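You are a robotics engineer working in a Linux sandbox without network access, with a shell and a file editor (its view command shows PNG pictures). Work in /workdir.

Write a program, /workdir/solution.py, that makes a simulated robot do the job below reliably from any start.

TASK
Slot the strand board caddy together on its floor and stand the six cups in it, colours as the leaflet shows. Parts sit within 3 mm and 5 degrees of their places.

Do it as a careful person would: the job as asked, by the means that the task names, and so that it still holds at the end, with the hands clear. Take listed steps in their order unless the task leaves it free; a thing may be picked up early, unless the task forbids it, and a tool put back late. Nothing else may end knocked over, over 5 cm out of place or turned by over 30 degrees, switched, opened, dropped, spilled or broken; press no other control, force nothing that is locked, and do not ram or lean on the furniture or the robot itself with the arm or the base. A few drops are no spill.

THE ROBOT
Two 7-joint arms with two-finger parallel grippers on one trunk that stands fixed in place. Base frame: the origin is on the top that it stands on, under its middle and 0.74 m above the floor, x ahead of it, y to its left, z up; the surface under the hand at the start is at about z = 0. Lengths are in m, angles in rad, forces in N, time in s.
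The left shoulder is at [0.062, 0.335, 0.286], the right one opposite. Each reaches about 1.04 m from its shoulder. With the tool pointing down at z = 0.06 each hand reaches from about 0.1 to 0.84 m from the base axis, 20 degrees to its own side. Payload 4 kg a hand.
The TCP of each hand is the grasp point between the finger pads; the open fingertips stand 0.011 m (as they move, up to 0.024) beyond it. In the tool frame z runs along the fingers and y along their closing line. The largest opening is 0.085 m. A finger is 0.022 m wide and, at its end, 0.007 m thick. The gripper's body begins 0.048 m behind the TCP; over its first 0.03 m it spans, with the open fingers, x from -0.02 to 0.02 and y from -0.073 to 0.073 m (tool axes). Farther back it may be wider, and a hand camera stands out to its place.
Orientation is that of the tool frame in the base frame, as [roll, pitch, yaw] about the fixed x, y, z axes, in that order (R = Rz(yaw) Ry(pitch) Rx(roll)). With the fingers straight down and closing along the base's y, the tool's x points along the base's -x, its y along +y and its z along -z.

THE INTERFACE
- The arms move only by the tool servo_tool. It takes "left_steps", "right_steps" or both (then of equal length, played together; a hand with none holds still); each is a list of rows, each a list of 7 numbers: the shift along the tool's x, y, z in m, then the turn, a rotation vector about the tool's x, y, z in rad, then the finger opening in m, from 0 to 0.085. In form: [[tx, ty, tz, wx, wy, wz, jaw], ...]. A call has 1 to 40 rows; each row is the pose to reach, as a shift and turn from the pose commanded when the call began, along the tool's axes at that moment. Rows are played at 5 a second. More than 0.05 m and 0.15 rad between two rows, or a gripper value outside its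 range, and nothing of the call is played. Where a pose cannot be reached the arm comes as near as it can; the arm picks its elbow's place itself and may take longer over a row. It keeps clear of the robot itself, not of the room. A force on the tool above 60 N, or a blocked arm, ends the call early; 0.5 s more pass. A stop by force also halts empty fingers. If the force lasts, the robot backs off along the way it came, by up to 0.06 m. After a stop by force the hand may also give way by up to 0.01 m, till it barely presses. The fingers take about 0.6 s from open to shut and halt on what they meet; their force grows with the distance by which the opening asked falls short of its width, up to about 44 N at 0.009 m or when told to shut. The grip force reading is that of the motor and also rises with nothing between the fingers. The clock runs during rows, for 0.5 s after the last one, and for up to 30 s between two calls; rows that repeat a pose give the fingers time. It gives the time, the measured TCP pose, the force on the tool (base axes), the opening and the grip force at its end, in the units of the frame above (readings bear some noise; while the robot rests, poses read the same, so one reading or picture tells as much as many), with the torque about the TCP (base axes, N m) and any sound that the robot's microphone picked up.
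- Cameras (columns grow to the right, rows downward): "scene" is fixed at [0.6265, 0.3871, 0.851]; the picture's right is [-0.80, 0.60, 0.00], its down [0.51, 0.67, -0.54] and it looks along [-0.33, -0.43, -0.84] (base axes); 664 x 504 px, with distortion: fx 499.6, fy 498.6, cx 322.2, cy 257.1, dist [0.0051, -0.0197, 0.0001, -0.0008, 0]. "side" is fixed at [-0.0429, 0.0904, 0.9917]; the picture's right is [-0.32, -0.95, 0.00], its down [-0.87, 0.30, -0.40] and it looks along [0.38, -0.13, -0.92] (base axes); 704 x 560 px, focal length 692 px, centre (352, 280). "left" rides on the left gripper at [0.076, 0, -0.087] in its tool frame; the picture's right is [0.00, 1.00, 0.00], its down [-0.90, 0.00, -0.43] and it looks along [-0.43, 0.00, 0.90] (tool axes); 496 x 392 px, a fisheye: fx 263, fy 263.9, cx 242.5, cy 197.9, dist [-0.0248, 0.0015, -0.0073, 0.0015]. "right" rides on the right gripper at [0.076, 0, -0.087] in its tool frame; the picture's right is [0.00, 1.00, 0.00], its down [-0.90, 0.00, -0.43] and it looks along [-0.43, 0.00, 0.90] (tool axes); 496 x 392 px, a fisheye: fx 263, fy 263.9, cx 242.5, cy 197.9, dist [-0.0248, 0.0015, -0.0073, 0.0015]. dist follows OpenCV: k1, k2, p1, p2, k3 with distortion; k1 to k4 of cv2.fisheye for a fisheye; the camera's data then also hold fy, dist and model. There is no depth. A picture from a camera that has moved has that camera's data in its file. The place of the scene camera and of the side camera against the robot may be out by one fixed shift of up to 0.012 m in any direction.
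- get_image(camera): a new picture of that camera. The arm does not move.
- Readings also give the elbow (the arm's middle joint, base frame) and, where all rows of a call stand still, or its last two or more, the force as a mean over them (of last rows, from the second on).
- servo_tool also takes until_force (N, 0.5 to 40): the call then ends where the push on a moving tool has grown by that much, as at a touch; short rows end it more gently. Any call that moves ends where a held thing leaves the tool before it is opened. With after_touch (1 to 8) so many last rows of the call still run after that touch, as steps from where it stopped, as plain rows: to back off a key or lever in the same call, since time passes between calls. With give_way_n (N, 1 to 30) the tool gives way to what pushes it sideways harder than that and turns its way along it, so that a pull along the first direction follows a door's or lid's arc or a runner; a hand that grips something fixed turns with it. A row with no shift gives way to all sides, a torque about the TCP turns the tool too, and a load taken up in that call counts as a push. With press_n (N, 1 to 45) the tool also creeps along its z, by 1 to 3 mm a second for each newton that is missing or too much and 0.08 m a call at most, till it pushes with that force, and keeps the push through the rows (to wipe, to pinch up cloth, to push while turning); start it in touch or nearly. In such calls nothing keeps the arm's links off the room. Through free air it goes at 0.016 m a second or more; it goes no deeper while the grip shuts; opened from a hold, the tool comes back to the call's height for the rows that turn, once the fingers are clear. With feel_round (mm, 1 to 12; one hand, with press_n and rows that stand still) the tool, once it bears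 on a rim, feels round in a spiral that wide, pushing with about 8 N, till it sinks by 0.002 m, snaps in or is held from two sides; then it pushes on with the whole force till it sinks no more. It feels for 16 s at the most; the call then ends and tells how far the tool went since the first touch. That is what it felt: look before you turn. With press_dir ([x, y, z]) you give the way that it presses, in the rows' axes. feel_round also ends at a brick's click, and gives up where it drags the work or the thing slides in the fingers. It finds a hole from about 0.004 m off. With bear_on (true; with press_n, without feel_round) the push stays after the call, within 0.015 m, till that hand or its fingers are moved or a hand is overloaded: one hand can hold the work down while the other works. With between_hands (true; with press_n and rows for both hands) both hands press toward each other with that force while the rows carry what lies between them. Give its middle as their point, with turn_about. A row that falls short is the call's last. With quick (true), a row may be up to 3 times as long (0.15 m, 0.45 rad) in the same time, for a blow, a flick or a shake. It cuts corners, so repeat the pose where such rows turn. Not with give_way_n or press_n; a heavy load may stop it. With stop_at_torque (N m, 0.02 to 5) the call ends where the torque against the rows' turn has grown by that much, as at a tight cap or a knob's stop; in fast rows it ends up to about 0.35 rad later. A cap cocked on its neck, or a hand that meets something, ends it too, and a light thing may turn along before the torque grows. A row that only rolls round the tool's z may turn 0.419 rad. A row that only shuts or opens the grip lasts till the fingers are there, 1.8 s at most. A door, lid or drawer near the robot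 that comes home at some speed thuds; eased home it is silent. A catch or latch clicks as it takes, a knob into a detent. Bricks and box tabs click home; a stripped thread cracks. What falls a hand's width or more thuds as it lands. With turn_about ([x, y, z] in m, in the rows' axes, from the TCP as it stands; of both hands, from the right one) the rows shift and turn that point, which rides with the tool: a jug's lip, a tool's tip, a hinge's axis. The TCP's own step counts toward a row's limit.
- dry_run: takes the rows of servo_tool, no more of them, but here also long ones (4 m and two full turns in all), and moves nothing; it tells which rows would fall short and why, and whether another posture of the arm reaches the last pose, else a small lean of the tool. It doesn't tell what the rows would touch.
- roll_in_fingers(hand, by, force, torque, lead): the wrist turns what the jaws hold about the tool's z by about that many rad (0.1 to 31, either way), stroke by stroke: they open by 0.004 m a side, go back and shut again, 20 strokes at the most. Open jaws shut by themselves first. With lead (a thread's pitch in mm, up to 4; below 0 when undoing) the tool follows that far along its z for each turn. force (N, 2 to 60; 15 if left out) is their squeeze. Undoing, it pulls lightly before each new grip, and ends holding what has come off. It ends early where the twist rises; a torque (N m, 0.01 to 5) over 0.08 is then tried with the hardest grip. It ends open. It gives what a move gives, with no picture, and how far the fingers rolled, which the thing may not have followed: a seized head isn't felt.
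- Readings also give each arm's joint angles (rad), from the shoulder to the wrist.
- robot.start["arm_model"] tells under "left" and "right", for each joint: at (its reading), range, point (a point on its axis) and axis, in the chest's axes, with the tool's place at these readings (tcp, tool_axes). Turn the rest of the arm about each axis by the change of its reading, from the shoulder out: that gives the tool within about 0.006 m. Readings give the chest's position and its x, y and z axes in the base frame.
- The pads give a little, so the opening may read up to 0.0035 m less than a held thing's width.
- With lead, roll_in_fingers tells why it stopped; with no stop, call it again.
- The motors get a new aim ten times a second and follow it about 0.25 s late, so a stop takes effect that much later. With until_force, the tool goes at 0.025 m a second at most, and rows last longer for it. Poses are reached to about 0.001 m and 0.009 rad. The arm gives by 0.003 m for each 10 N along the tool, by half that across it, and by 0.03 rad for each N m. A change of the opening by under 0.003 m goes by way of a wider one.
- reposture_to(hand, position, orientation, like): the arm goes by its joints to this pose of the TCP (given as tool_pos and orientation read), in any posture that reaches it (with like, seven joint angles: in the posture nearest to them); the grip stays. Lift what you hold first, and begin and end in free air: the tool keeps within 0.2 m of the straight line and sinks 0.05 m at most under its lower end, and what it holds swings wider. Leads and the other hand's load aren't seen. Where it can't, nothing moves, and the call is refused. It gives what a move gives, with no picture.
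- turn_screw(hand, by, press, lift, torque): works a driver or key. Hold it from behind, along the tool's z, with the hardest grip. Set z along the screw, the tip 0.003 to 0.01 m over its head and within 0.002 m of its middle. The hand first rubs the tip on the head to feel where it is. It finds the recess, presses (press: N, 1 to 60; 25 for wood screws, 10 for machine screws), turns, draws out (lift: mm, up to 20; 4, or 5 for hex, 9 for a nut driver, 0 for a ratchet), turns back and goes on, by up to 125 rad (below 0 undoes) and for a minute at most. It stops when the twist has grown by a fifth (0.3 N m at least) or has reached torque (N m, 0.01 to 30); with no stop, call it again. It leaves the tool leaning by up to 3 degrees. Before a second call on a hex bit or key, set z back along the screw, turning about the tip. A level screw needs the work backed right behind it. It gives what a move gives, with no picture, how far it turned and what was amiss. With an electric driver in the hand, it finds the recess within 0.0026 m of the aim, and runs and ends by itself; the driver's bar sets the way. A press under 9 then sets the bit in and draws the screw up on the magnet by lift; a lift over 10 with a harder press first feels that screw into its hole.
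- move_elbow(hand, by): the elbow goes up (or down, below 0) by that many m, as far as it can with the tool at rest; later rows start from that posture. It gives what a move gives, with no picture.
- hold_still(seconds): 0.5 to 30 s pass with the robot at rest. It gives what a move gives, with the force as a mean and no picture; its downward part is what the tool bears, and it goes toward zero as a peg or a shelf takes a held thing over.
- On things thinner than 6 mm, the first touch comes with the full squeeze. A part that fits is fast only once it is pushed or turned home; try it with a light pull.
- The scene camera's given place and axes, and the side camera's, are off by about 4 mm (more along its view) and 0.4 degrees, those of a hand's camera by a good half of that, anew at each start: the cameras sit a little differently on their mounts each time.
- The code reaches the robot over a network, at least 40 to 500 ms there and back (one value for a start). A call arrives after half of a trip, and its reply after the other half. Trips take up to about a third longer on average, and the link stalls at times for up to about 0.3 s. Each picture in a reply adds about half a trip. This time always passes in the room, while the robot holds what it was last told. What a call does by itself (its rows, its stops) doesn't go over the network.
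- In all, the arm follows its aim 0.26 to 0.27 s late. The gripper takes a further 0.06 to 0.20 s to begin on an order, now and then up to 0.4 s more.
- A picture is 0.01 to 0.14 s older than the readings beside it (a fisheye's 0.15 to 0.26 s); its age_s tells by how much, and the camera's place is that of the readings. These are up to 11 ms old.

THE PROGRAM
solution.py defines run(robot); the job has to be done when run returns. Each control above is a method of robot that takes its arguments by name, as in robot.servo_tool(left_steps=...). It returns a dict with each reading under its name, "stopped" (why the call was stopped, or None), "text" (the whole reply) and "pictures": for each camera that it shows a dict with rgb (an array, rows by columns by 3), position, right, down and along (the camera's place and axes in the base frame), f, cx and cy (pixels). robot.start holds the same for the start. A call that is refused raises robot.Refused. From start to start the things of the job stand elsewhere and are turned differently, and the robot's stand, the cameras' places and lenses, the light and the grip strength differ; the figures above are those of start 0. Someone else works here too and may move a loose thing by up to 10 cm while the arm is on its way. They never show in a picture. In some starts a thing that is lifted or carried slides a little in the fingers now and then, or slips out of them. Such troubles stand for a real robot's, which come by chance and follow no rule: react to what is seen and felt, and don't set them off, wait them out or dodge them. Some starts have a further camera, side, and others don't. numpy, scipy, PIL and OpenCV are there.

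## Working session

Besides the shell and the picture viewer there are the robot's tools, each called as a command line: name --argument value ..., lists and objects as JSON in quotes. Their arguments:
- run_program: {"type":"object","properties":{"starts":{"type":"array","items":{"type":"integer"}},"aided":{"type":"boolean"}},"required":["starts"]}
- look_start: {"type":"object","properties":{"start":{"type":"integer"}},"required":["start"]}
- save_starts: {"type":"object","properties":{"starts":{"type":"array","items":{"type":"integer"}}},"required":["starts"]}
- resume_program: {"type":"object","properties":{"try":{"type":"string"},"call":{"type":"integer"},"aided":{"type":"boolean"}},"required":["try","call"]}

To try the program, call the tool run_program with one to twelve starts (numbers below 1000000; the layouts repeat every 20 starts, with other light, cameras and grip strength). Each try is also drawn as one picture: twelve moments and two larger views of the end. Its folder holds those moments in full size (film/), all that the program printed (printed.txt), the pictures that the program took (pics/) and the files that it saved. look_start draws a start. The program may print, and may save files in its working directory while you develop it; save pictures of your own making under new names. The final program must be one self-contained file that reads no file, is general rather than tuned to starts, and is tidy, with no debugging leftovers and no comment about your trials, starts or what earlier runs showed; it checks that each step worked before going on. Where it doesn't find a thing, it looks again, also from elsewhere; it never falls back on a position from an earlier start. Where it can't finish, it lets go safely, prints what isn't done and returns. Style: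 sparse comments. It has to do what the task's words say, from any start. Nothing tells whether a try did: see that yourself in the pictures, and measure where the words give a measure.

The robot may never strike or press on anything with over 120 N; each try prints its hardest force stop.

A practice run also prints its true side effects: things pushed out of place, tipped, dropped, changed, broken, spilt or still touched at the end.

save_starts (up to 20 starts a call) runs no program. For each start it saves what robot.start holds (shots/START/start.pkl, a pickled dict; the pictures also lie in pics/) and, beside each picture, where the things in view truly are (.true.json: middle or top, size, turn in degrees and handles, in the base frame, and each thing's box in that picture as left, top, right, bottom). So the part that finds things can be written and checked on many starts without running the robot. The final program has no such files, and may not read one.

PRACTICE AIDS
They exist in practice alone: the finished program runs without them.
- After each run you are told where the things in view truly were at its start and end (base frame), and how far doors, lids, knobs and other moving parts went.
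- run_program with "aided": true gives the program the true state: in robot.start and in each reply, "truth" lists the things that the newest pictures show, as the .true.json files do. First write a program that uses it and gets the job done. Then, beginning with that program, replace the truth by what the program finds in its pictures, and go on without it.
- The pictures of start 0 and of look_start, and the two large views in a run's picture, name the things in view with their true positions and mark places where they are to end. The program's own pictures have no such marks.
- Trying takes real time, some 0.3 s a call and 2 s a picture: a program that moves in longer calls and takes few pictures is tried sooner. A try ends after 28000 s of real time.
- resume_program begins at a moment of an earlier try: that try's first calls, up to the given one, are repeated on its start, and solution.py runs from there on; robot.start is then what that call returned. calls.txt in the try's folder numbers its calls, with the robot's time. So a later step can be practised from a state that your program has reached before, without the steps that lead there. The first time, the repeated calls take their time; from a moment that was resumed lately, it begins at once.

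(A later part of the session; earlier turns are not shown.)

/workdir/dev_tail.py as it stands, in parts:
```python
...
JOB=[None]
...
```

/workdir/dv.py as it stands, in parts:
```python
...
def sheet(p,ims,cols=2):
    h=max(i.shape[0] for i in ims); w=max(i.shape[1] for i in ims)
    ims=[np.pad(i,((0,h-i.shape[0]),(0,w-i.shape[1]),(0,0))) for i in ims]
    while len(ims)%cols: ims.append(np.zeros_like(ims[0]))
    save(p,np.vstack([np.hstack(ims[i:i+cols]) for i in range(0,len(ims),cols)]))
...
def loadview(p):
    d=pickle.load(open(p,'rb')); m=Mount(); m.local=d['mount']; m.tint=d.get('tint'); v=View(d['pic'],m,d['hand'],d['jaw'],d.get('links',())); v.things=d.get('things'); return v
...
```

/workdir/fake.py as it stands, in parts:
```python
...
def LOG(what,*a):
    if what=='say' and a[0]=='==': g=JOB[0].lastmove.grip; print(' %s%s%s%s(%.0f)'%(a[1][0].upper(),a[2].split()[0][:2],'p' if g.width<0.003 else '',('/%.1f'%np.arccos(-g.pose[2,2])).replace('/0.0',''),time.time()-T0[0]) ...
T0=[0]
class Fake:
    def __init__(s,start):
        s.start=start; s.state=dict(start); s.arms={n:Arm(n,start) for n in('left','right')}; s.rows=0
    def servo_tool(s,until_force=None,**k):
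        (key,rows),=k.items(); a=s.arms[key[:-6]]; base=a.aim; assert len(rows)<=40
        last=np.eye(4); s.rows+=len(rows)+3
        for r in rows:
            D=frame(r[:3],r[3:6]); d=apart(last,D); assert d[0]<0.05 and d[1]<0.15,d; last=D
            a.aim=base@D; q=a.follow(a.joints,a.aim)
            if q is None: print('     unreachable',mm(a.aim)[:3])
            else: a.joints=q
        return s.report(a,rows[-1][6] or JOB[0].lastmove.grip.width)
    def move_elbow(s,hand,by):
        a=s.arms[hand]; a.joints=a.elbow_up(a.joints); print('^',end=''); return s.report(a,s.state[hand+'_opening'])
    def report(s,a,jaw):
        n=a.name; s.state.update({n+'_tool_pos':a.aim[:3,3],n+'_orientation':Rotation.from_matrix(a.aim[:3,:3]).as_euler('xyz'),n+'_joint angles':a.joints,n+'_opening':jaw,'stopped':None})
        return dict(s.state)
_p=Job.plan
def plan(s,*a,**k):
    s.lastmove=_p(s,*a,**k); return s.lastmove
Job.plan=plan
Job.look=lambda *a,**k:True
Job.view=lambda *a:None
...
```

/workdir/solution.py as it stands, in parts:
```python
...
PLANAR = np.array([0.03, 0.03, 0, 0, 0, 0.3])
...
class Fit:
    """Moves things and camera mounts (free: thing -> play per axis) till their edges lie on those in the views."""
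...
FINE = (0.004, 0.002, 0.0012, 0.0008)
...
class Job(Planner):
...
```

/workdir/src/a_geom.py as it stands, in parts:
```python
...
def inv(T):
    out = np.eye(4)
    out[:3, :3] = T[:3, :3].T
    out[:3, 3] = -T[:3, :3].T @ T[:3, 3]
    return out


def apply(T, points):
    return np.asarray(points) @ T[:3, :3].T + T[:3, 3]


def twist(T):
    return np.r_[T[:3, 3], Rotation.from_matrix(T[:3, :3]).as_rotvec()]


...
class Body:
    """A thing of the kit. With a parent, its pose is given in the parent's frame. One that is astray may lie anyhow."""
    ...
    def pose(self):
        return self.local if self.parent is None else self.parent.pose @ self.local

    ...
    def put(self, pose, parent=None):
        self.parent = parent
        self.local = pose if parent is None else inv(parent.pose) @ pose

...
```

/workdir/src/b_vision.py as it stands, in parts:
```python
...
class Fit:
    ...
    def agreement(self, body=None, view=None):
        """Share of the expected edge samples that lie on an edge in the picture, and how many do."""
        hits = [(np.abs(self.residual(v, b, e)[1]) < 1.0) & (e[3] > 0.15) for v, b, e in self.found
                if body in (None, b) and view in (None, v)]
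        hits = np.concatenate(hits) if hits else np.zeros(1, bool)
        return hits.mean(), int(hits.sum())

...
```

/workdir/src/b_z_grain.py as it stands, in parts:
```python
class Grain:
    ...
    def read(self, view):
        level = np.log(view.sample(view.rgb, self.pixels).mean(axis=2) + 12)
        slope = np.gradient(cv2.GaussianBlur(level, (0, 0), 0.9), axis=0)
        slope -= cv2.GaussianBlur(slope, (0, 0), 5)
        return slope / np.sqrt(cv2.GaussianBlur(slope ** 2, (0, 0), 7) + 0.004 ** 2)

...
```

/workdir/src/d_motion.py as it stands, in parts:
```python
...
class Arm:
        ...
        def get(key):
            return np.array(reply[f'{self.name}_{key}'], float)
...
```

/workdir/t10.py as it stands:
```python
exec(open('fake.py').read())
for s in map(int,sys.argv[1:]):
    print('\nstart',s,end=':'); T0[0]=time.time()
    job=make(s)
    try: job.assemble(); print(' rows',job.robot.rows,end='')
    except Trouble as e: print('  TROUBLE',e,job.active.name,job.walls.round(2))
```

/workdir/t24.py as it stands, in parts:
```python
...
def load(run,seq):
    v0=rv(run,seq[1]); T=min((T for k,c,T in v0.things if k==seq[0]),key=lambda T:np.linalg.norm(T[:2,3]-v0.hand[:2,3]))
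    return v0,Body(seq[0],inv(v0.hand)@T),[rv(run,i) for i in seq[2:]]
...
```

```bash
cd /workdir && sed -i '2a import pickle' t34.py && (OMP_NUM_THREADS=1 timeout 550 python3 t34.py board 015 2>&1 | tail -20 | cut -c1-260 > /tmp/b.txt &  OMP_NUM_THREADS=1 timeout 550 python3 t34.py cup 015 2>&1 | tail -20 | cut -c1-260 > /tmp/c.txt; wait; cat /tmp/b.txt /tmp/c.txt)
```

```text
start0/drop012 side table 10 left w55 at [-63.   2.  17.] lean 0.00/0.79 -> [ 380. -100.  300.] + right w9 at [ 0. -0. 18.] lean 1.57/0.00 -> floor 26s
start1/drop018 side table 10 left w9 at [ 0. -0. 18.] lean 0.15/0.00 -> floor 3s
start2/drop024 cross table 10 right w44 at [47. -3. 22.] lean 0.00/0.79 -> [ 380. -100.  300.] + left w9 at [ 0.  0. 31.] lean 1.57/0.17 -> floor 10s
start3/drop030 cross table 10 left w44 at [47. -3. 22.] lean 0.36/0.79 -> [ 380. -100.  300.] + right w9 at [ 0. -0. 31.] lean 1.52/0.17 -> floor 17s
start4/drop036 handle table 0 the handle board lies where no hand can take it 18s
start5/drop042 cross table 10 left w9 at [62.  0. 41.] lean 0.78/0.79 -> [380. 100. 300.] + right w9 at [ 0.  0. 29.] lean 0.00/0.00 -> floor 11s
start7/drop054 handle table 2 left w44 at [-103.    4.   22.] lean 0.01/0.79 -> [300.   0. 300.] + right w9 at [ 0. -0. 93.] lean 1.56/0.00 -> rack 27s
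start0/drop020 cup table 10 left w51 at [ 0. -0. 46.] lean 0.27/0.00 -> floor 3s
start0/drop028 cup table 10 left w51 at [ 0. -0. 46.] lean 0.01/0.00 -> floor 4s
start1/drop026 cup table 10 right w51 at [ 0. -0. 46.] lean 0.01/0.00 -> floor 4s
start1/drop034 cup table 10 right w51 at [ 0. -0. 46.] lean 0.01/0.00 -> floor 4s
start2/drop032 cup table 10 right w51 at [ 0. -0. 46.] lean 0.01/0.00 -> floor 3s
start2/drop040 cup table 10 right w49 at [ -0. -11.  38.] lean 0.49/1.05 -> [480. 270.   0.] 5s
start3/drop038 cup table 10 right w51 at [ 0. -0. 46.] lean 0.00/0.00 -> floor 2s
start3/drop046 cup table 10 right w51 at [-0.  0. 46.] lean 0.00/0.00 -> floor 2s
start4/drop044 cup table 10 the yellow cup lies where no hand can take it 5s
start4/drop052 cup table 10 right w51 at [-0. -1. 50.] lean 0.92/0.45 -> floor 8s
start5/drop050 cup table 10 right w51 at [ 0. -0. 46.] lean 0.00/0.00 -> floor 3s
start5/drop058 cup table 10 right w51 at [ 0. -0. 46.] lean 0.01/0.00 -> floor 5s
start7/drop062 cup table 10 right w51 at [ 0. -0. 46.] lean 0.01/0.00 -> floor 4s
start7/drop070 cup table 10 right w51 at [ 0. -0. 46.] lean 0.56/0.00 -> floor 2s
```

```bash
cd /workdir && cat dv.py | head -60; python3 - <<'E'
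import pickle,numpy as np
np.set_printoptions(suppress=True,precision=3)
for n in ('036','044'):
    d=pickle.load(open(f'runs/015_start4/drop{n}.pkl','rb')) if __import__('os').path.exists(f'runs/015_start4/drop{n}.pkl') else None
    print(d and (d['views'],d['spot'],d['walls'],pickle.load(open(f'runs/015_start4/drop{n}.pkl.pose','rb'))))
E
ls runs | tail -30
```

```text
# dev helpers: load the sources and draw fits
import glob, pickle, json, time, sys
exec(''.join(open(f).read() for f in sorted(glob.glob('/workdir/src/*.py'))))
np.set_printoptions(suppress=True, linewidth=200)
def save(p,im): cv2.imwrite(p,np.ascontiguousarray(np.clip(im,0,255).astype(np.uint8)[...,::-1]))
def old_view(path,hand,mount):
    r,l=pickle.load(open(path,'rb')); T=frame(l[hand+'_tool_pos'],Rotation.from_euler('xyz',l[hand+'_orientation']).as_rotvec())
    return View(r['pictures'][hand],mount,T,l[hand+'_opening']),l
def draw(view,fit=None,scale=2,bodies=(),crop=None):
    im=cv2.resize(view.rgb,None,fx=scale,fy=scale,interpolation=cv2.INTER_CUBIC).clip(0,255).astype(np.uint8)
    def dot(p,c): cv2.circle(im,tuple(np.int32(((p+0.5)*scale-0.5)*16).tolist()),16,c,-1,cv2.LINE_AA,4)
    for v,b,e in (fit.found if fit else []):
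        if v is not view: continue
        p,r=fit.residual(v,b,e)
        for q,rr,w in zip(v.lens(p),r,e[3]): dot(q,(0,255,0) if abs(rr)<1 and w>0.15 else (255,0,255))
    for b in bodies:
        for q in view.project(apply(b.pose,b.shape.samples[:,0])): dot(np.clip(q,-50,2000),(255,0,0))
    return im if crop is None else im[int(crop[1]*scale):int(crop[3]*scale),int(crop[0]*scale):int(crop[2]*scale)]
def sheet(p,ims,cols=2):
    h=max(i.shape[0] for i in ims); w=max(i.shape[1] for i in ims)
    ims=[np.pad(i,((0,h-i.shape[0]),(0,w-i.shape[1]),(0,0))) for i in ims]
    while len(ims)%cols: ims.append(np.zeros_like(ims[0]))
    save(p,np.vstack([np.hstack(ims[i:i+cols]) for i in range(0,len(ims),cols)]))
def mm(T): t=twist(T); return np.round(np.r_[t[:3]*1000,t[3:]*1000],1)
def loadview(p):
    d=pickle.load(open(p,'rb')); m=Mount(); m.local=d['mount']; m.tint=d.get('tint'); v=View(d['pic'],m,d['hand'],d['jaw'],d.get('links',())); v.things=d.get('things'); return v
def rv(run,i): return loadview(glob.glob('/workdir/runs/%s*/view%03d.pkl'%(run,i))[0])
exec(open('/workdir/dev_tail.py').read().split('def from_truth')[1].split('def which_start')[0].join(['def from_truth','']))
def truth(n):
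    class J: things=[]
    j=J(); j.things=[]; from_truth(j,n); return j
def start_views(n):
    st=pickle.load(open('/workdir/shots/%d/start.pkl'%n,'rb')); arms=[Arm(k,st) for k in('left','right')]
    vs=[View(st['pictures'][a.name],a.mount,a.pose) for a in arms]+[View(st['pictures'][k],Mount()) for k in st['pictures'] if k not in('left','right')]
    return st,arms,vs
def all_views(run,n):
    st,arms,vs=start_views(n)
    links=[c for a in arms for c in a.capsules(a.joints)]+POLE
    for v in vs: v.links=links
    if run:
        for d in pickle.load(open('/workdir/runs/%s/survey.pkl'%run,'rb'))[2:]:
            a=[a for a in arms if a.name==d['name']][0]; vs.append(View(d['pic'],a.mount,d['hand'],d['jaw'],[a.capsules(a.joints)[0] for a in arms]+POLE))
    return vs
PAL=np.array([(0,0,0),(0,150,0),(0,190,220),(190,130,60),(255,255,255),(255,0,0),(255,255,0),(0,0,255),(110,110,110)],np.uint8)
([36, 37, 38, 39, 40, 41], array([0.247, 0.091, 0.182]), array([0.787, 0.447]), array([[-0.305, -0.237,  0.922,  0.271],
       [ 0.952, -0.075,  0.295,  0.093],
       [-0.001,  0.969,  0.249,  0.026],
       [ 0.   ,  0.   ,  0.   ,  1.   ]]))
([44, 45, 46, 47, 48, 49], array([ 0.284, -0.239,  0.146]), array([0.787, 0.447]), array([[-0.015, -0.054, -0.998,  0.206],
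       [ 1.   , -0.012, -0.015, -0.258],
       [-0.011, -0.998,  0.054,  0.023],
       [ 0.   ,  0.   ,  0.   ,  1.   ]]))
007_start15
008_start15
009_start15
009_start7
009_start8
010_start8
011_start8
012_start15
012_start7
012_start8
013_start0
013_start1
013_start12
013_start14
013_start2
013_start3
013_start4
013_start5
013_start6
013_start9
014_start12
014_start7
015_start0
015_start1
015_start2
015_start3
015_start4
015_start5
015_start6
015_start7
```

```bash
cd /workdir && python3 - <<'E'
exec(open('dv.py').read())
ims=[cv2.imread('runs/015_start4/fit%03d.jpg'%i)[...,::-1] for i in (36,38,44,46)]
sheet('v/a.png',[cv2.resize(i,None,fx=0.75,fy=0.75,interpolation=cv2.INTER_AREA) for i in ims])
E
```

```text
(no output)
```

View /workdir/v/a.png

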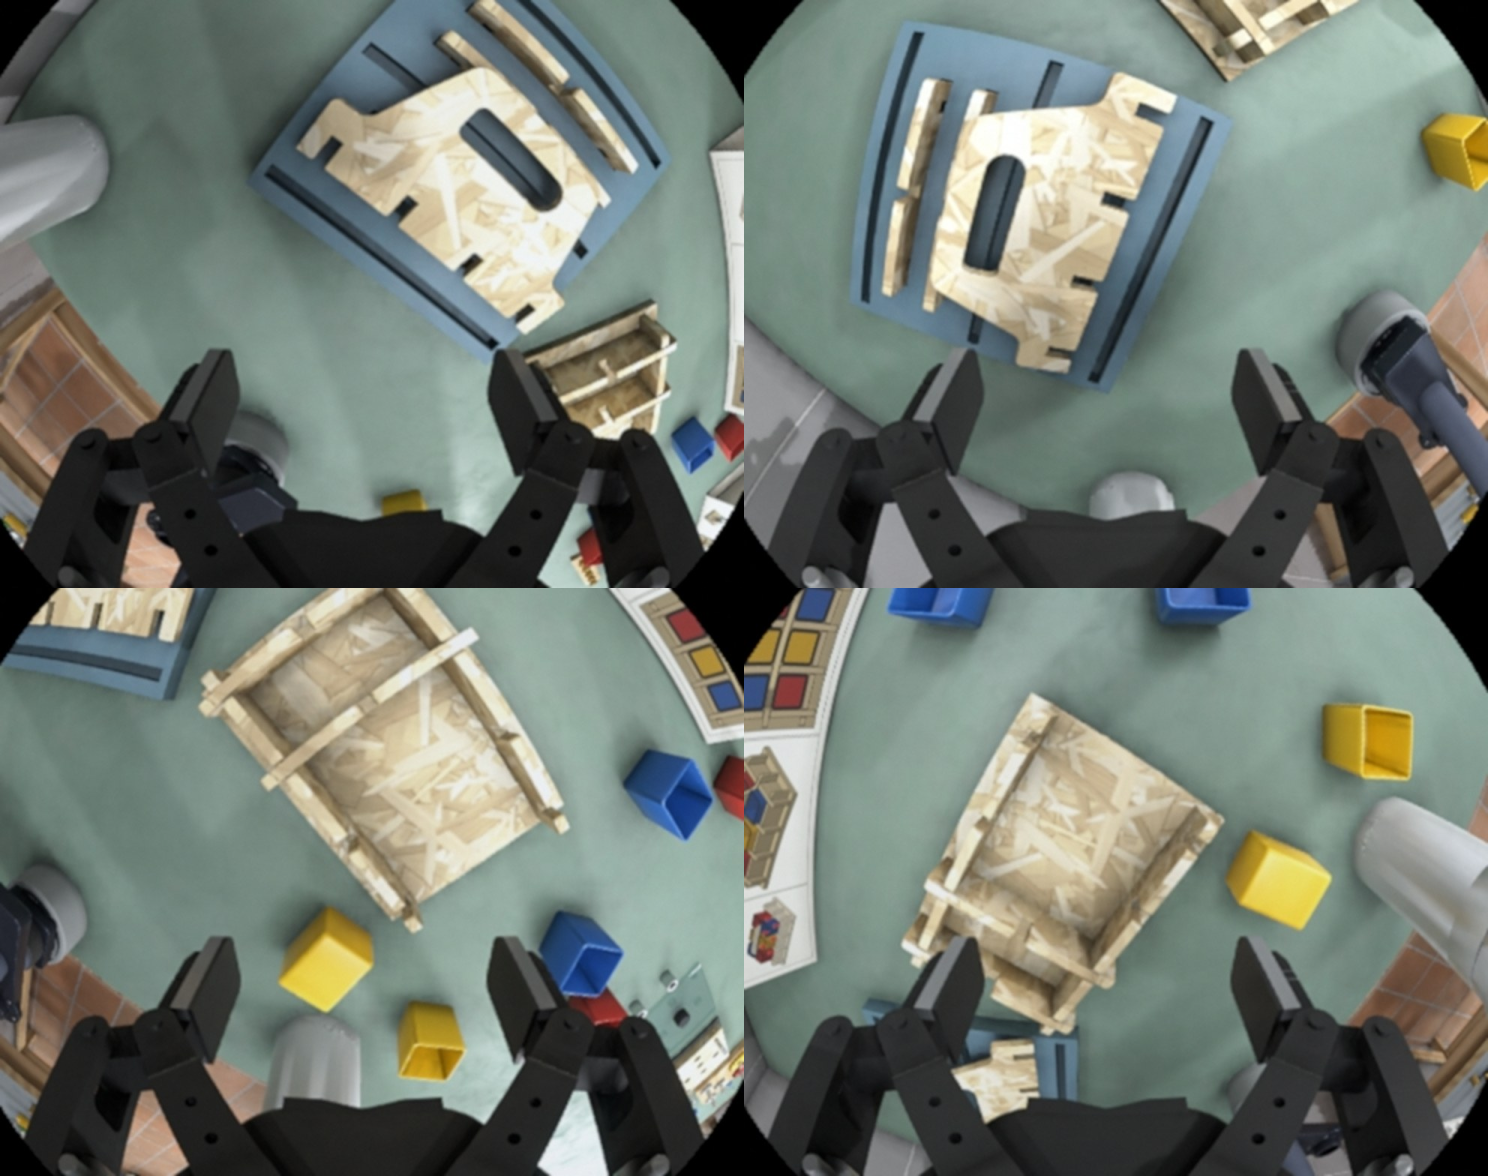

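```bash
cd /workdir && python3 - <<'E'
s=open('fake.py').read()
s=s.replace("""    if what=='say' and a[0]=='==': g=JOB[0].lastmove.grip;""","""    if what=='say' and a[0].startswith('NOTE'): print(' [',*a,']',end='')
    if what=='say' and a[0]=='==': g=JOB[0].lastmove.grip;""")
s=s.replace("class Fake:\n","class Fake:\n    class Refused(Exception): pass\n")
s=s.replace("def servo_tool(s,until_force=None,**k):","def servo_tool(s,until_force=None,press_n=None,press_dir=None,**k):")
s=s.replace("""_p=Job.plan
def plan(s,*a,**k):
    s.lastmove=_p(s,*a,**k); return s.lastmove
Job.plan=plan
""","""_p=Job.carry_out
def carry_out(s,moves):
    s.lastmove=moves[0]; return _p(s,moves)
Job.carry_out=carry_out
Job.glance=lambda *a,**k:None
Job.mark_held=lambda *a,**k:None
""")
open('fake.py','w').write(s)
E
(OMP_NUM_THREADS=1 timeout 570 python3 t10.py 0 1 2 3 4 5 6 7 8 9 > /tmp/b.txt 2>&1 &  OMP_NUM_THREADS=1 timeout 570 python3 t10.py 10 11 12 13 14 15 16 17 18 19 > /tmp/c.txt 2>&1; wait; cat /tmp/b.txt /tmp/c.txt | cut -c1-330)
```

```text
start 0:^^^^ Lsi(6) Lsi(2) Lcr(3) Lcr(2) Lcr(2) Lha(2) Lcr(1) Lha(2) Rye(5)^ Ryep(4) Rblp(7) Lrep(8) Lrep(5) Rblp(5) rows 2792
start 1:^^^^ Lsi(6) Rsi(2) Rcr(3) Rcr(2) Rcr(2) Rha/0.2(2) Rcr/0.2(2) Rha(2) Rye(6) Ryep/0.2(4) Rblp(6) Rrep(7)^ Rrep(5) Lblp(3)^ rows 2721
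start 2:^^^ Lsi/0.2(5) Rsi/0.2(1)^ Rcr(3) Rcr(2) Rcr(2) Rha(2) Rcr/0.2(2) Rha(2)^ Rye(5)^ Ryep(4) Rblp(7) Lrep(5)^ Rrep/0.2(4) Lblp(6) rows 2863
start 3:^^ Lsi(11)^ Rsi(2)^ Rcr(3) Rcr(2) Rcr(1) Rha(2) Rcr(1) Rha(2) Rye(5) Rye(4) Rblp(6) Rrep(6) Rrep/0.5(5)^ Rblp(4) rows 2684
start 4:^^^ Lsi(5)^ Lsi(2) Lcr(3) Lcr(2)^ Lcr(2) Lha(2) Lcr(1) Lha(2) Lye(4) Lyep/0.5(9) Rblp(7) Rrep(6) Rrep(4) Rbl(27) Lblp(6)^^ rows 2882
start 5:^^^^ Lsi/0.2(5) Rsi/0.2(2) Rcr/0.2(3) Rcr/0.2(3) Rcr/0.2(3) Rha/0.2(2) Rcr/0.2(2) Rha/0.2(2) Rye(6) Rye(5) Rblp(8) Rrep(7) Rrep(4) Lblp(3) rows 2728
start 6:^ Lsi/0.2(4)^ Rsi/0.4(4)^ Rcr(5) Rcr/0.2(2) Lcr(1) Lha/0.2(2)^ Lcr(1) Rha/0.2(2)^ Lyep/0.2(4) Lye/0.4(3) Lblp(6)^^ Lrep/0.2(4) Rrep(4) Rblp(4) rows 2955
start 7:^ Lsi(4) Lsi(1) Lcr(2) Lcr(1) Lcr(1) Lha(2) Lcr(2) Lha(2) Rye(5) Rye(4) Rblp(5) Lrep/0.5(9) Lrep/0.5(6)^ Rblp/0.5(2)^^ rows 2713
start 8:^^^ Lsi(3) Rsi(1) Rcr(2) Rcr/0.2(2) Lcr(1)^ Lha/0.2(1) Lcr(1) Lha/0.2(2) Lye(4)^ Lye(2) Lblp(4) Rrep(5)^ Rrep(5) Rblp(4) rows 2778
start 9:^^^^ Rsi(3)^ Rsi/0.2(1) Rcr(1) Rcr(1) Rcr/0.2(1) Rha/0.2(1) Lcr(1) Rha(1)^^ Rye(5) Rye(2) Rblp(5) Rrep(5) Lrep(3) Lblp(3) rows 2844
start 10:^^^ Lsi(5) Rsi(2) Rcr(3) Rcr(2) Rcr(2) Rha(2) Rcr(1) Rha(1) Rye(4) Rye(3) Rblp(6) Rrep(6) Lrep(5) Lblp/0.2(5) rows 2768
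start 11:^^^ Rsi(5)^^ Rsi(3) Rcr(3) Rcr(2) Rcr/0.2(2) Rha/0.2(2) Rcr/0.2(1) Rha(2) Rye(8) Rye(5) Rblp(7) Rrep(9) Rrep(4) Rblp/0.2(5) rows 2638
start 12:^^ Lsi(4) Lsi/0.2(2) Lcr(2) Lcr(1) Lcr/0.2(1) Lha(1) Lcr(1) Lha(2) Rye(22)^ Lye(7) Lyep/0.2(3) Rblp/0.2(14) Rrep(8) Rre(31) Lrep/0.5(10) Rbl/0.4(16) Rblp/0.2(6) rows 3238
start 13:^^ Lsi(5)^ Lsi/0.2(2) Lcr(3) Lcr(2)^ Lcr/0.2(2) Lha(2) Lcr(2) Lha(2) Rye(5)^ Rye(4) Rblp(6) Rrep(6) Rrep/0.5(12) Rblp(4) rows 2634
start 14:^ Lsi(7) Lsi(2) Lcr(2) Lcr(3) Lcr(4) Lha(2) Lcr(1) Lha(2) Lye(8) Lye(5)^ Lblp(6) Lrep(5) Rrep(2)^^ Rblp(3) rows 2762
start 15:^^ Lsi(4) Rsi(1) Rcr(3) Rcr(3) Rcr(2) Rha(1) Rcr(1) Rha(1) Rye(3) Rye(2) Rblp(4) Rrep(5) Rrep(4) Lblp(3) rows 2774
start 16:^^ Lsi/0.2(3) Rsi(2) Rcr(2) Rcr(2) Rcr(2) Rha(2) Rcr(1) Rha(1) Rye(6) Rye(3) Rblp(4) Rrep(3) Lrep(2)^ Lblp(3) rows 2728
start 17:^^^ Lsi(3) Lsi/0.4(1)^ Lcr(2) Lcr(2) Lcr/0.2(1) Lha/0.2(1)^ Lcr(1) Lha/0.2(1) Lye(5) Lye(3) Rblp(5) Rrep(4) Lrep(3) Rblp(3) rows 2857
start 18:^^ Lsi(8)^ Rsi(2)^ Rcr(4) Rcr(3) Rcr(1) Rha(2) Rcr(1) Rha(2) Rye(3) Rye(2) Rblp(3) Lrep(4) Rrep/0.5(3) Rblp/0.7(2)^ rows 2760
start 19:^^ Lsi/0.2(3) Rsi/0.2(1) Rcr(2) Rcr(1) Rcr/0.2(1) Rha(1) Rcr/0.2(1) Rha(1) Rye(3) Rye(2) Rblp(3) Rrep(3) Lrep(2) Lblp(3) rows 2736
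```

```bash
cd /workdir && ls runs/013_start0 | grep -v -E '^(fit|view)[0-9]' ; cat t28.py; cat scan.py; sed -n 1,226p src/b_vision.py
```

```text
calls.txt
film
film.png
log.txt
pics
printed.txt
solution.py
survey.pkl
exec(open('dv.py').read())
for d in [g for a in sys.argv[1:] for g in sorted(glob.glob('runs/%s*'%a))]:
    fs=sorted(glob.glob(d+'/view*.pkl')); seen=[]; o=[]
    for f in fs[55:]:
        v=loadview(f)
        if v.hand is None: continue
        B=[Body(k,T,colour=c) for k,c,T in v.things]; root=[b for b in B if b.kind=='floor'][0]
        fam=[b for b in B if np.abs((inv(root.pose)@b.pose)[:2,3]).max()<0.12 and abs(b.pose[2,3]-root.pose[2,3])<0.0005]
        for b in fam:
            if b is not root: b.put(b.pose,root)
        new=[b for b in fam if b.kind=='cup' and B.index(b) not in seen]
        for b in new:
            seen.append(B.index(b))
            play=(0.002,0.002,0.002,0.02,0.02,0.05)
            was=b.local
            fit=Fit([v],fam,B,{root:PLANAR,b:play},FINE)
            d_=b.local@inv(was); c=apply(b.local,(0,0,0.031))-apply(was,(0,0,0.031))
            o.append('%s %s %.0f ag%.2f'%(b.colour[0],np.round(c*1000,1),np.degrees(twist(d_)[5]),fit.agreement(b)[0]))
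    print(d[9:],' | '.join(o))
import sys,re,glob
for d in sorted(glob.glob('/workdir/runs/%s*'%sys.argv[1])):
    L=open(d+'/log.txt').read().split('\n'); o=[]; n=0; cur=''
    for l in L:
        if ' == ' in l: w=l.split(); o.append(' '+w[2][0].upper()+w[3][:2]); n=0; cup='cup' in l
        elif 'peck' in l: n+=1
        elif ' home h' in l: o.append('%d'%n if n else '+'); n=0
        elif 'SLID' in l:
            v=[float(x) for x in re.findall(r'-?[\d.]+',l)]
            if abs(v[1])>2.2 or v[3]<0.4 or (not cup): o.append('(%.0f,%.0f,%.0f m%.1f)'%tuple(v))
        elif 'STOP' in l: o.append('[STOP]')
        elif 'amiss' in l: o.append('[amiss %s]'%l.split()[2])
        elif 'refind' in l: o.append('[ref %s]'%','.join(l.split('[')[1].split()[:2]))
        elif 'differ' in l: o.append('[q]')
        elif 'calibrate' in l: o.append('[cal %s]'%l.split()[-2])
        elif 'cup h' in l and float(l.split()[3])>12: o.append('[h%s]'%l.split()[3])
        elif 'TROUBLE' in l: o.append(' TROUBLE(%d)'%n)
        elif 'NOTE' in l: o.append('[%s]'%l.split('NOTE')[1].strip()[:40])
    print(d.split('_')[-1],''.join(o))


# ---------------------------------------------------------------- pictures

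PLANAR = np.array([0.03, 0.03, 0, 0, 0, 0.3])
ROUGH = (0.012, 0.006, 0.003, 0.0012, 0.0008)
FINE = (0.004, 0.002, 0.0012, 0.0008)
MOUNT_PLAY = np.array([0.003, 0.003, 0.003, 0.005, 0.005, 0.005])
CONTRAST = {'lit': (1, 0, 0), 'rack': (-0.5, -1.5, 2), 'wood': (2.2, -1.7, -0.5), 'red': (1, -1, 0),
            'yellow': (0.6, 0.4, -1.1), 'blue': (-1, -0.3, 1.2)}


class Mount:
    """How a camera really sits against its given place."""

    def __init__(self):
        self.local, self.tint = np.eye(4), None


def camera_pose(picture):
    axes = np.array([picture[k] for k in ('right', 'down', 'along')], float).T
    return frame(picture['position'], Rotation.from_matrix(axes).as_rotvec())


class View:
    def __init__(self, picture, mount, hand=None, jaw=0.085, links=()):
        self.data, self.mount, self.hand, self.jaw, self.links = picture, mount, hand, jaw, links
        self.rgb = np.ascontiguousarray(picture['rgb'][..., :3]).astype(np.float32)
        self.given = camera_pose(picture)
        self.focal = np.array([picture['f'], picture.get('fy', picture['f'])], float)
        self.centre = np.array([picture['cx'], picture['cy']], float)
        self.dist = np.r_[picture.get('dist', []), np.zeros(5)]
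        self.fisheye = picture.get('model') == 'fisheye'
        self.size = np.array(self.rgb.shape[1::-1])
        self.labels = None

    @property
    def pose(self):
        return self.given @ self.mount.local

    def lens(self, p):
        x, y, z, k = p[..., 0], p[..., 1], p[..., 2], self.dist
        if self.fisheye:
            r = np.hypot(x, y) + 1e-12
            t = np.minimum(np.arctan2(r, z), 1.45)
            s = t * t
            gain = t * (1 + s * (k[0] + s * (k[1] + s * (k[2] + s * k[3])))) / r
            u, v = x * gain, y * gain
        else:
            u, v = x / np.maximum(z, 1e-3), y / np.maximum(z, 1e-3)
            s = np.minimum(u * u + v * v, 1.0)
            gain = 1 + s * (k[0] + s * (k[1] + s * k[4]))
            u, v = (u * gain + 2 * k[2] * u * v + k[3] * (s + 2 * u * u),
                    v * gain + 2 * k[3] * u * v + k[2] * (s + 2 * v * v))
        return np.stack([u, v], axis=-1) * self.focal + self.centre

    def project(self, points):
        return self.lens(apply(inv(self.pose), points))

    def on_plane(self, pixel, z):
        goal = (np.asarray(pixel, float) - self.centre) / self.focal
        ray = np.r_[goal, 1.0]
        for _ in range(30):
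            ray[:2] += goal - (self.lens(ray) - self.centre) / self.focal
        T = self.pose
        ray = T[:3, :3] @ ray
        return T[:3, 3] + ray * (z - T[2, 3]) / min(ray[2], -0.05)

    def inside(self, uv, margin=3):
        ok = np.all((uv > margin) & (uv < self.size - 1 - margin), axis=-1)
        return ok & (np.linalg.norm(uv - self.centre, axis=-1) < 1.0 * self.focal[0] - margin) if self.fisheye else ok

    def sample(self, image, uv):
        grid = np.clip(uv.reshape(len(uv), -1, 2), -9, 9999).astype(np.float32)
        out = cv2.remap(image, grid[..., 0], grid[..., 1], cv2.INTER_LINEAR)
        return out.reshape(uv.shape[:-1] + image.shape[2:])

    def own_hand(self):
        if self.hand is None:
            return np.zeros((0, 8, 4))
        planes = np.delete(gripper(self.jaw)[0], 3, axis=0)
        return placed_planes(planes - [0, 0, 0, 0.0015], self.hand)


def first_hits(eye, points, planes):
    """For rays from the eye (0) through the points (1): where each first meets a solid, which, and on what face."""
    if not len(planes) or not len(points):
        return np.full(len(points), np.inf), np.zeros(len(points), int), np.zeros((len(points), 3))
    rate = ((points - eye) @ planes[..., :3].reshape(-1, 3).T).reshape(len(points), -1, 8)
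    rate[np.abs(rate) < 1e-12] = 1e-12
    t = -(planes[..., :3] @ eye + planes[..., 3]) / rate
    entries = np.where(rate < 0, t, -np.inf)
    enter, leave = entries.max(axis=2), np.where(rate > 0, t, np.inf).min(axis=2)
    enter = np.where((enter < leave) & (enter > 0), enter, np.inf)
    which, rows = enter.argmin(axis=1), np.arange(len(points))
    return enter[rows, which], which, planes[which, entries[rows, which].argmax(axis=1), :3]


def visible_edges(view, body, scene):
    """Edge samples of a body that the view should show: place, tangent, outward way, and which contrast."""
    T, eye = body.pose, view.pose[:3, 3]
    local = body.shape.samples
    point = apply(T, local[:, 0])
    n1, n2 = local[:, 2] @ T[:3, :3].T, local[:, 3] @ T[:3, :3].T
    sight = unit(eye - point)
    f1, f2 = (n1 * sight).sum(axis=1), (n2 * sight).sum(axis=1)
    crease = (f1 > 0) & (f2 > 0)
    first = np.where(crease, n1[:, 2] > n2[:, 2], f1 > 0)[:, None]
    seen, other = np.where(first, n1, n2), np.where(first, n2, n1)
    lit = (seen[:, 2] > 0.8) & (body.colour == 'wood')
    keep = np.where(crease, lit & (other[:, 2] < 0.5), (f1 > 0) | (f2 > 0)) & view.inside(view.project(point), 5)
    local, point, seen, other, lit, crease, sight = (a[keep] for a in (local, point, seen, other, lit, crease, sight))
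    tangent = local[:, 1] @ T[:3, :3].T
    out = unit(np.cross(tangent, sight))
    along_face = other - seen * (other * seen).sum(axis=1, keepdims=True)
    out *= np.where((out * along_face).sum(axis=1) > 0, 1, -1)[:, None]
    bodies = [body] + [b for b in scene if b is not body]
    planes = np.concatenate([placed_planes(b.shape.planes, b.pose) for b in bodies] + [view.own_hand()])
    colour = np.concatenate([[b.colour] * len(b.shape.planes) for b in bodies] + [['hand'] * len(view.own_hand())])
    span = np.linalg.norm(eye - point, axis=1)
    pixel = (span / view.focal[0])[:, None]
    front = 1 - 0.005 / span
    keep = first_hits(eye, point + 0.1 * pixel * out, planes)[0] > front
    t, which, face = first_hits(eye, point + np.maximum(2.5 * pixel, 0.0012) * out, planes)
    alike = np.isfinite(t) & (colour[which] == body.colour)
    keep &= ((t > front) | (crease & alike)) & (~alike | (lit & (face[:, 2] < 0.5)))
    if body.colour == 'wood':
        keep &= ~(np.isfinite(t) & np.isin(colour[which], ('red', 'yellow', 'paper')))
    weights = np.where(lit[:, None], CONTRAST['lit'], CONTRAST[body.colour])
    return local[keep, 0], tangent[keep], out[keep], weights[keep]


def measure_edges(view, body, scene, reach):
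    """Look across each expected edge for the real one, up to reach metres away."""
    local, tangent, out, weights = visible_edges(view, body, scene)
    if not len(local):
        return None
    point = apply(body.pose, local)
    uv = view.project(point)
    along = unit(view.project(point + 1e-4 * tangent) - uv)
    across = along[:, ::-1] * [1, -1]
    outward = ((view.project(point + 1e-4 * out) - uv) * across).sum(axis=1) / 1e-4
    across *= np.sign(outward)[:, None]
    span = np.clip(np.abs(outward) * reach, 2.0, 30.0)
    steps = np.arange(-int(span.max()) - 2, int(span.max()) + 2.1, 0.5)
    line = uv[:, None] + steps[:, None] * across[:, None]
    profile = sum(view.sample(view.rgb, line + k * along[:, None]) for k in (-1, 0, 1)) / 3
    clipped = np.where(np.abs(steps) < span[:, None] + 1, profile[..., 0], 255).min(axis=1) > 236
    profile = np.einsum('nsc,nc->ns', profile, weights)
    drop = (profile[:, :-4] + profile[:, 1:-3] - profile[:, 3:-1] - profile[:, 4:]) / 2
    steps = steps[2:-2]
    drop *= view.inside(line[:, 2:-2])
    peak = (drop[:, 1:-1] >= drop[:, :-2]) & (drop[:, 1:-1] > drop[:, 2:])
    ratio = np.abs(steps[1:-1]) / span[:, None]
    score = np.where(peak & (ratio <= 1), drop[:, 1:-1] * (1 - 0.5 * ratio ** 2), 0)
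    rows, best = np.arange(len(uv)), score.argmax(axis=1) + 1
    a, b, c = drop[rows, best - 1], drop[rows, best], drop[rows, best + 1]
    offset = steps[best] + 0.25 * np.clip((a - c) / np.minimum(a - 2 * b + c, -1e-6), -1, 1)
    weight = np.clip((score.max(axis=1) - 5) / 25, 0, 1)
    keep = ~clipped | (weight > 0.15)
    return [a[keep] for a in (local, uv + offset[:, None] * across, across, weight, span)] if keep.any() else None


def lineage(body):
    return [] if body is None else [body] + lineage(getattr(body, 'parent', None))


class Fit:
    """Moves things and camera mounts (free: thing -> play per axis) till their edges lie on those in the views."""

    def __init__(self, views, bodies, scene, free, reaches=(0.006, 0.003, 0.0012, 0.0008)):
        self.free = {thing: np.asarray(play, float) for thing, play in free.items()}
        self.origin = {thing: thing.local for thing in free}
        self.spread = {thing: play.copy() for thing, play in self.free.items()}
        self.found = []
        for reach in reaches:
            found = [(v, b, measure_edges(v, b, scene, reach)) for v in views for b in bodies]
            self.found = [f for f in found if f[2] is not None]
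            for softness in (0.6, 0.35, 0.2, 0.2):
                self.step(softness)

    def residual(self, view, body, edges):
        local, target, across = edges[:3]
        p = apply(inv(view.pose) @ body.pose, local)
        return p, ((view.lens(p) - target) * across).sum(axis=1)

    def step(self, softness):
        things = list(self.free)
        play = np.concatenate([self.free[t] for t in things] + [[0.5]])
        moved = np.concatenate([twist(inv(self.origin[t]) @ t.local) for t in things] + [[0]])
        use = play > 0
        stiff = 1 / np.where(use, play, 1) ** 2
        H, g = np.diag(stiff), stiff * moved
        for view, body, edges in self.found:
            p, r = self.residual(view, body, edges)
            uv = view.lens(p)
            slope = np.stack([((view.lens(p + 1e-5 * e) - uv) * edges[2]).sum(axis=1) / 1e-5 for e in np.eye(3)], axis=1)
            J = np.zeros((len(r), len(play)))
            J[:, -1] = 1
            for i, thing in enumerate(things):
                if thing is view.mount:
                    J[:, 6 * i:6 * i + 6] = -np.c_[slope, np.cross(p, slope)]
                elif thing in lineage(body):
                    back = inv(thing.pose) @ view.pose
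                    way = slope @ back[:3, :3].T
                    J[:, 6 * i:6 * i + 6] = np.c_[way, np.cross(apply(back, p), way)]
            w = edges[3] / (1 + (r / np.maximum(softness * edges[4], 0.5)) ** 2) ** 2 / 0.7 ** 2
            H += (J.T * w) @ J
            g += (J.T * w) @ r
        cover = np.linalg.inv(H[np.ix_(use, use)])
        change, spread = np.zeros(len(play)), np.zeros(len(play))
        change[use], spread[use] = -cover @ g[use], np.sqrt(np.diag(cover))
        for i, thing in enumerate(things):
            thing.local = thing.local @ frame(change[6 * i:6 * i + 3], change[6 * i + 3:6 * i + 6])
            self.spread[thing] = spread[6 * i:6 * i + 6]

    def agreement(self, body=None, view=None):
        """Share of the expected edge samples that lie on an edge in the picture, and how many do."""
        hits = [(np.abs(self.residual(v, b, e)[1]) < 1.0) & (e[3] > 0.15) for v, b, e in self.found
                if body in (None, b) and view in (None, v)]
        hits = np.concatenate(hits) if hits else np.zeros(1, bool)
        return hits.mean(), int(hits.sum())

    def undo(self):
        for thing, local in self.origin.items():
            thing.local = local
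```

```bash
cd /workdir && cat > t35.py <<'E'
# seat check statistics from the looks after each put
exec(open('dv.py').read())
import re
PLAY={'cup':(0.002,0.002,0.0005,0.01,0.01,0.05),'b':(0.001,0.0005,0.003,0.01,0.02,0.005)}
for d in [g for a in sys.argv[1:] for g in sorted(glob.glob('runs/%s*'%a))]:
    fs=sorted(glob.glob(d+'/view*.pkl')); seen=[]; o=[]
    for f in fs[4:]:
        v=loadview(f)
        if v.hand is None: continue
        B=[Body(k,T,colour=c) for k,c,T in v.things]; root=[b for b in B if b.kind=='floor'][0]
        fam=[b for b in B if np.abs((inv(root.pose)@b.pose)[:2,3]).max()<0.12 and abs(b.pose[2,3]-root.pose[2,3])<0.0001]
        for b in fam:
            if b is not root: b.put(b.pose,root)
        new=[b for b in fam if b is not root and B.index(b) not in seen]
        for b in new:
            seen.append(B.index(b))
            was=b.local
            fit=Fit([v],fam,B,{root:PLANAR,b:PLAY.get(b.kind,PLAY['b'])},FINE)
            t=twist(inv(was)@b.local); c=apply(b.local,b.shape.middle)-apply(was,b.shape.middle)
            o.append('%s %.1f,%.1f,%.1f %.1f° a%.2f/%d'%((b.colour[0] if b.kind=='cup' else b.kind[:2]),*(c*1000),np.degrees(np.linalg.norm(t[3:])),*fit.agreement(b)))
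    print(d[9:],' | '.join(o))
E
OMP_NUM_THREADS=1 python3 t35.py 013_start0 013_start12 013_start14 013_start2 013_start4 013_start9 2>&1 | cut -c1-520
```

```text
start0 si 0.1,-0.1,-0.1 0.1° a1.00/24 | si 0.4,-0.2,0.3 0.2° a1.00/22 | cr 0.2,-1.4,0.4 0.8° a1.00/36 | cr 0.1,0.1,0.2 0.1° a1.00/32 | cr 0.3,0.1,-0.5 0.2° a1.00/32 | cr 0.2,0.3,-0.1 0.2° a1.00/32 | ha 0.8,-0.0,0.4 0.5° a1.00/58
start12 si -0.1,-0.0,0.4 0.1° a0.96/25 | si -0.0,-0.2,0.4 0.3° a1.00/36 | cr 0.1,-1.1,0.3 0.7° a1.00/34 | cr 0.1,-0.0,-0.1 0.2° a1.00/38
start14 si 0.3,-0.1,0.4 0.1° a1.00/30 | si 0.4,0.0,0.5 0.0° a1.00/32 | cr 0.1,-0.0,-0.1 0.1° a1.00/32 | cr 0.1,0.0,0.0 0.1° a0.97/31 | cr 0.3,-0.1,0.2 0.2° a1.00/34 | cr 0.3,0.0,-0.4 0.3° a1.00/32 | ha 0.3,0.2,0.6 0.2° a0.97/58 | y -0.4,1.2,0.1 0.3° a0.82/31 | y 1.2,1.4,-0.1 0.2° a0.66/66 | b -1.6,1.5,0.4 0.2° a1.00/44 | r -0.9,0.4,0.3 0.7° a0.97/65 | r -1.4,-0.1,0.7 0.7° a0.92/69 | b 0.9,1.5,0.2 0.5° a0.71/53
start2 si 0.2,0.1,0.3 0.1° a1.00/28 | si -0.1,-0.1,-0.4 0.1° a1.00/36 | cr -0.4,-0.1,0.4 0.3° a1.00/34 | cr 0.3,-0.0,-0.3 0.2° a1.00/23 | cr -0.2,-0.2,-0.1 0.2° a1.00/32 | cr -0.2,-0.1,-0.0 0.2° a1.00/38 | ha 0.1,-0.2,0.2 0.4° a0.85/53 | y 0.6,-1.9,0.0 0.2° a0.78/78 | y -1.2,-1.8,0.2 0.2° a0.86/24 | b 0.7,-1.0,0.4 0.2° a0.75/50 | r -0.9,0.3,0.0 0.3° a0.75/33 | r -1.3,0.7,0.7 0.5° a0.79/63 | b 0.6,0.7,0.3 0.2° a0.62/41
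start4 si 0.1,-0.0,0.2 0.0° a1.00/20 | si -0.3,-0.1,-0.1 0.1° a1.00/16 | cr -0.1,0.1,0.4 0.2° a1.00/32 | cr -0.1,0.0,0.1 0.2° a1.00/32 | cr -0.0,-0.1,-0.1 0.1° a1.00/32 | cr -0.1,0.0,0.1 0.1° a1.00/32 | ha 0.9,-0.3,0.2 0.7° a0.95/53 | y -0.6,1.5,0.4 0.2° a1.00/40 | y -0.4,-1.0,0.6 1.2° a0.78/69 | b -0.5,-0.9,0.1 0.1° a0.67/31 | r 0.6,1.0,0.2 1.8° a0.66/43 | r -0.5,1.8,0.1 0.4° a0.70/31 | b 2.5,0.5,0.3 0.6° a0.67/44
start9 si -0.1,-0.3,0.3 0.2° a0.96/25 | si -0.3,-0.1,-0.1 0.3° a1.00/12 | cr 0.2,0.8,0.1 0.3° a1.00/34 | cr -0.1,0.5,0.0 0.2° a1.00/34 | cr 0.3,0.5,0.3 0.3° a1.00/30 | cr 0.5,0.0,0.3 0.4° a1.00/34 | ha -0.3,-0.1,0.5 0.2° a0.87/52 | y 0.1,-0.5,0.4 0.2° a0.71/68 | y 0.2,-0.6,0.2 0.4° a1.00/38 | b -1.1,-0.7,0.4 0.4° a0.73/49 | r -1.8,0.2,0.3 0.4° a1.00/44 | r 0.2,-1.5,-0.0 0.4° a0.69/61 | b 0.6,-0.7,0.2 0.3° a0.91/39
```

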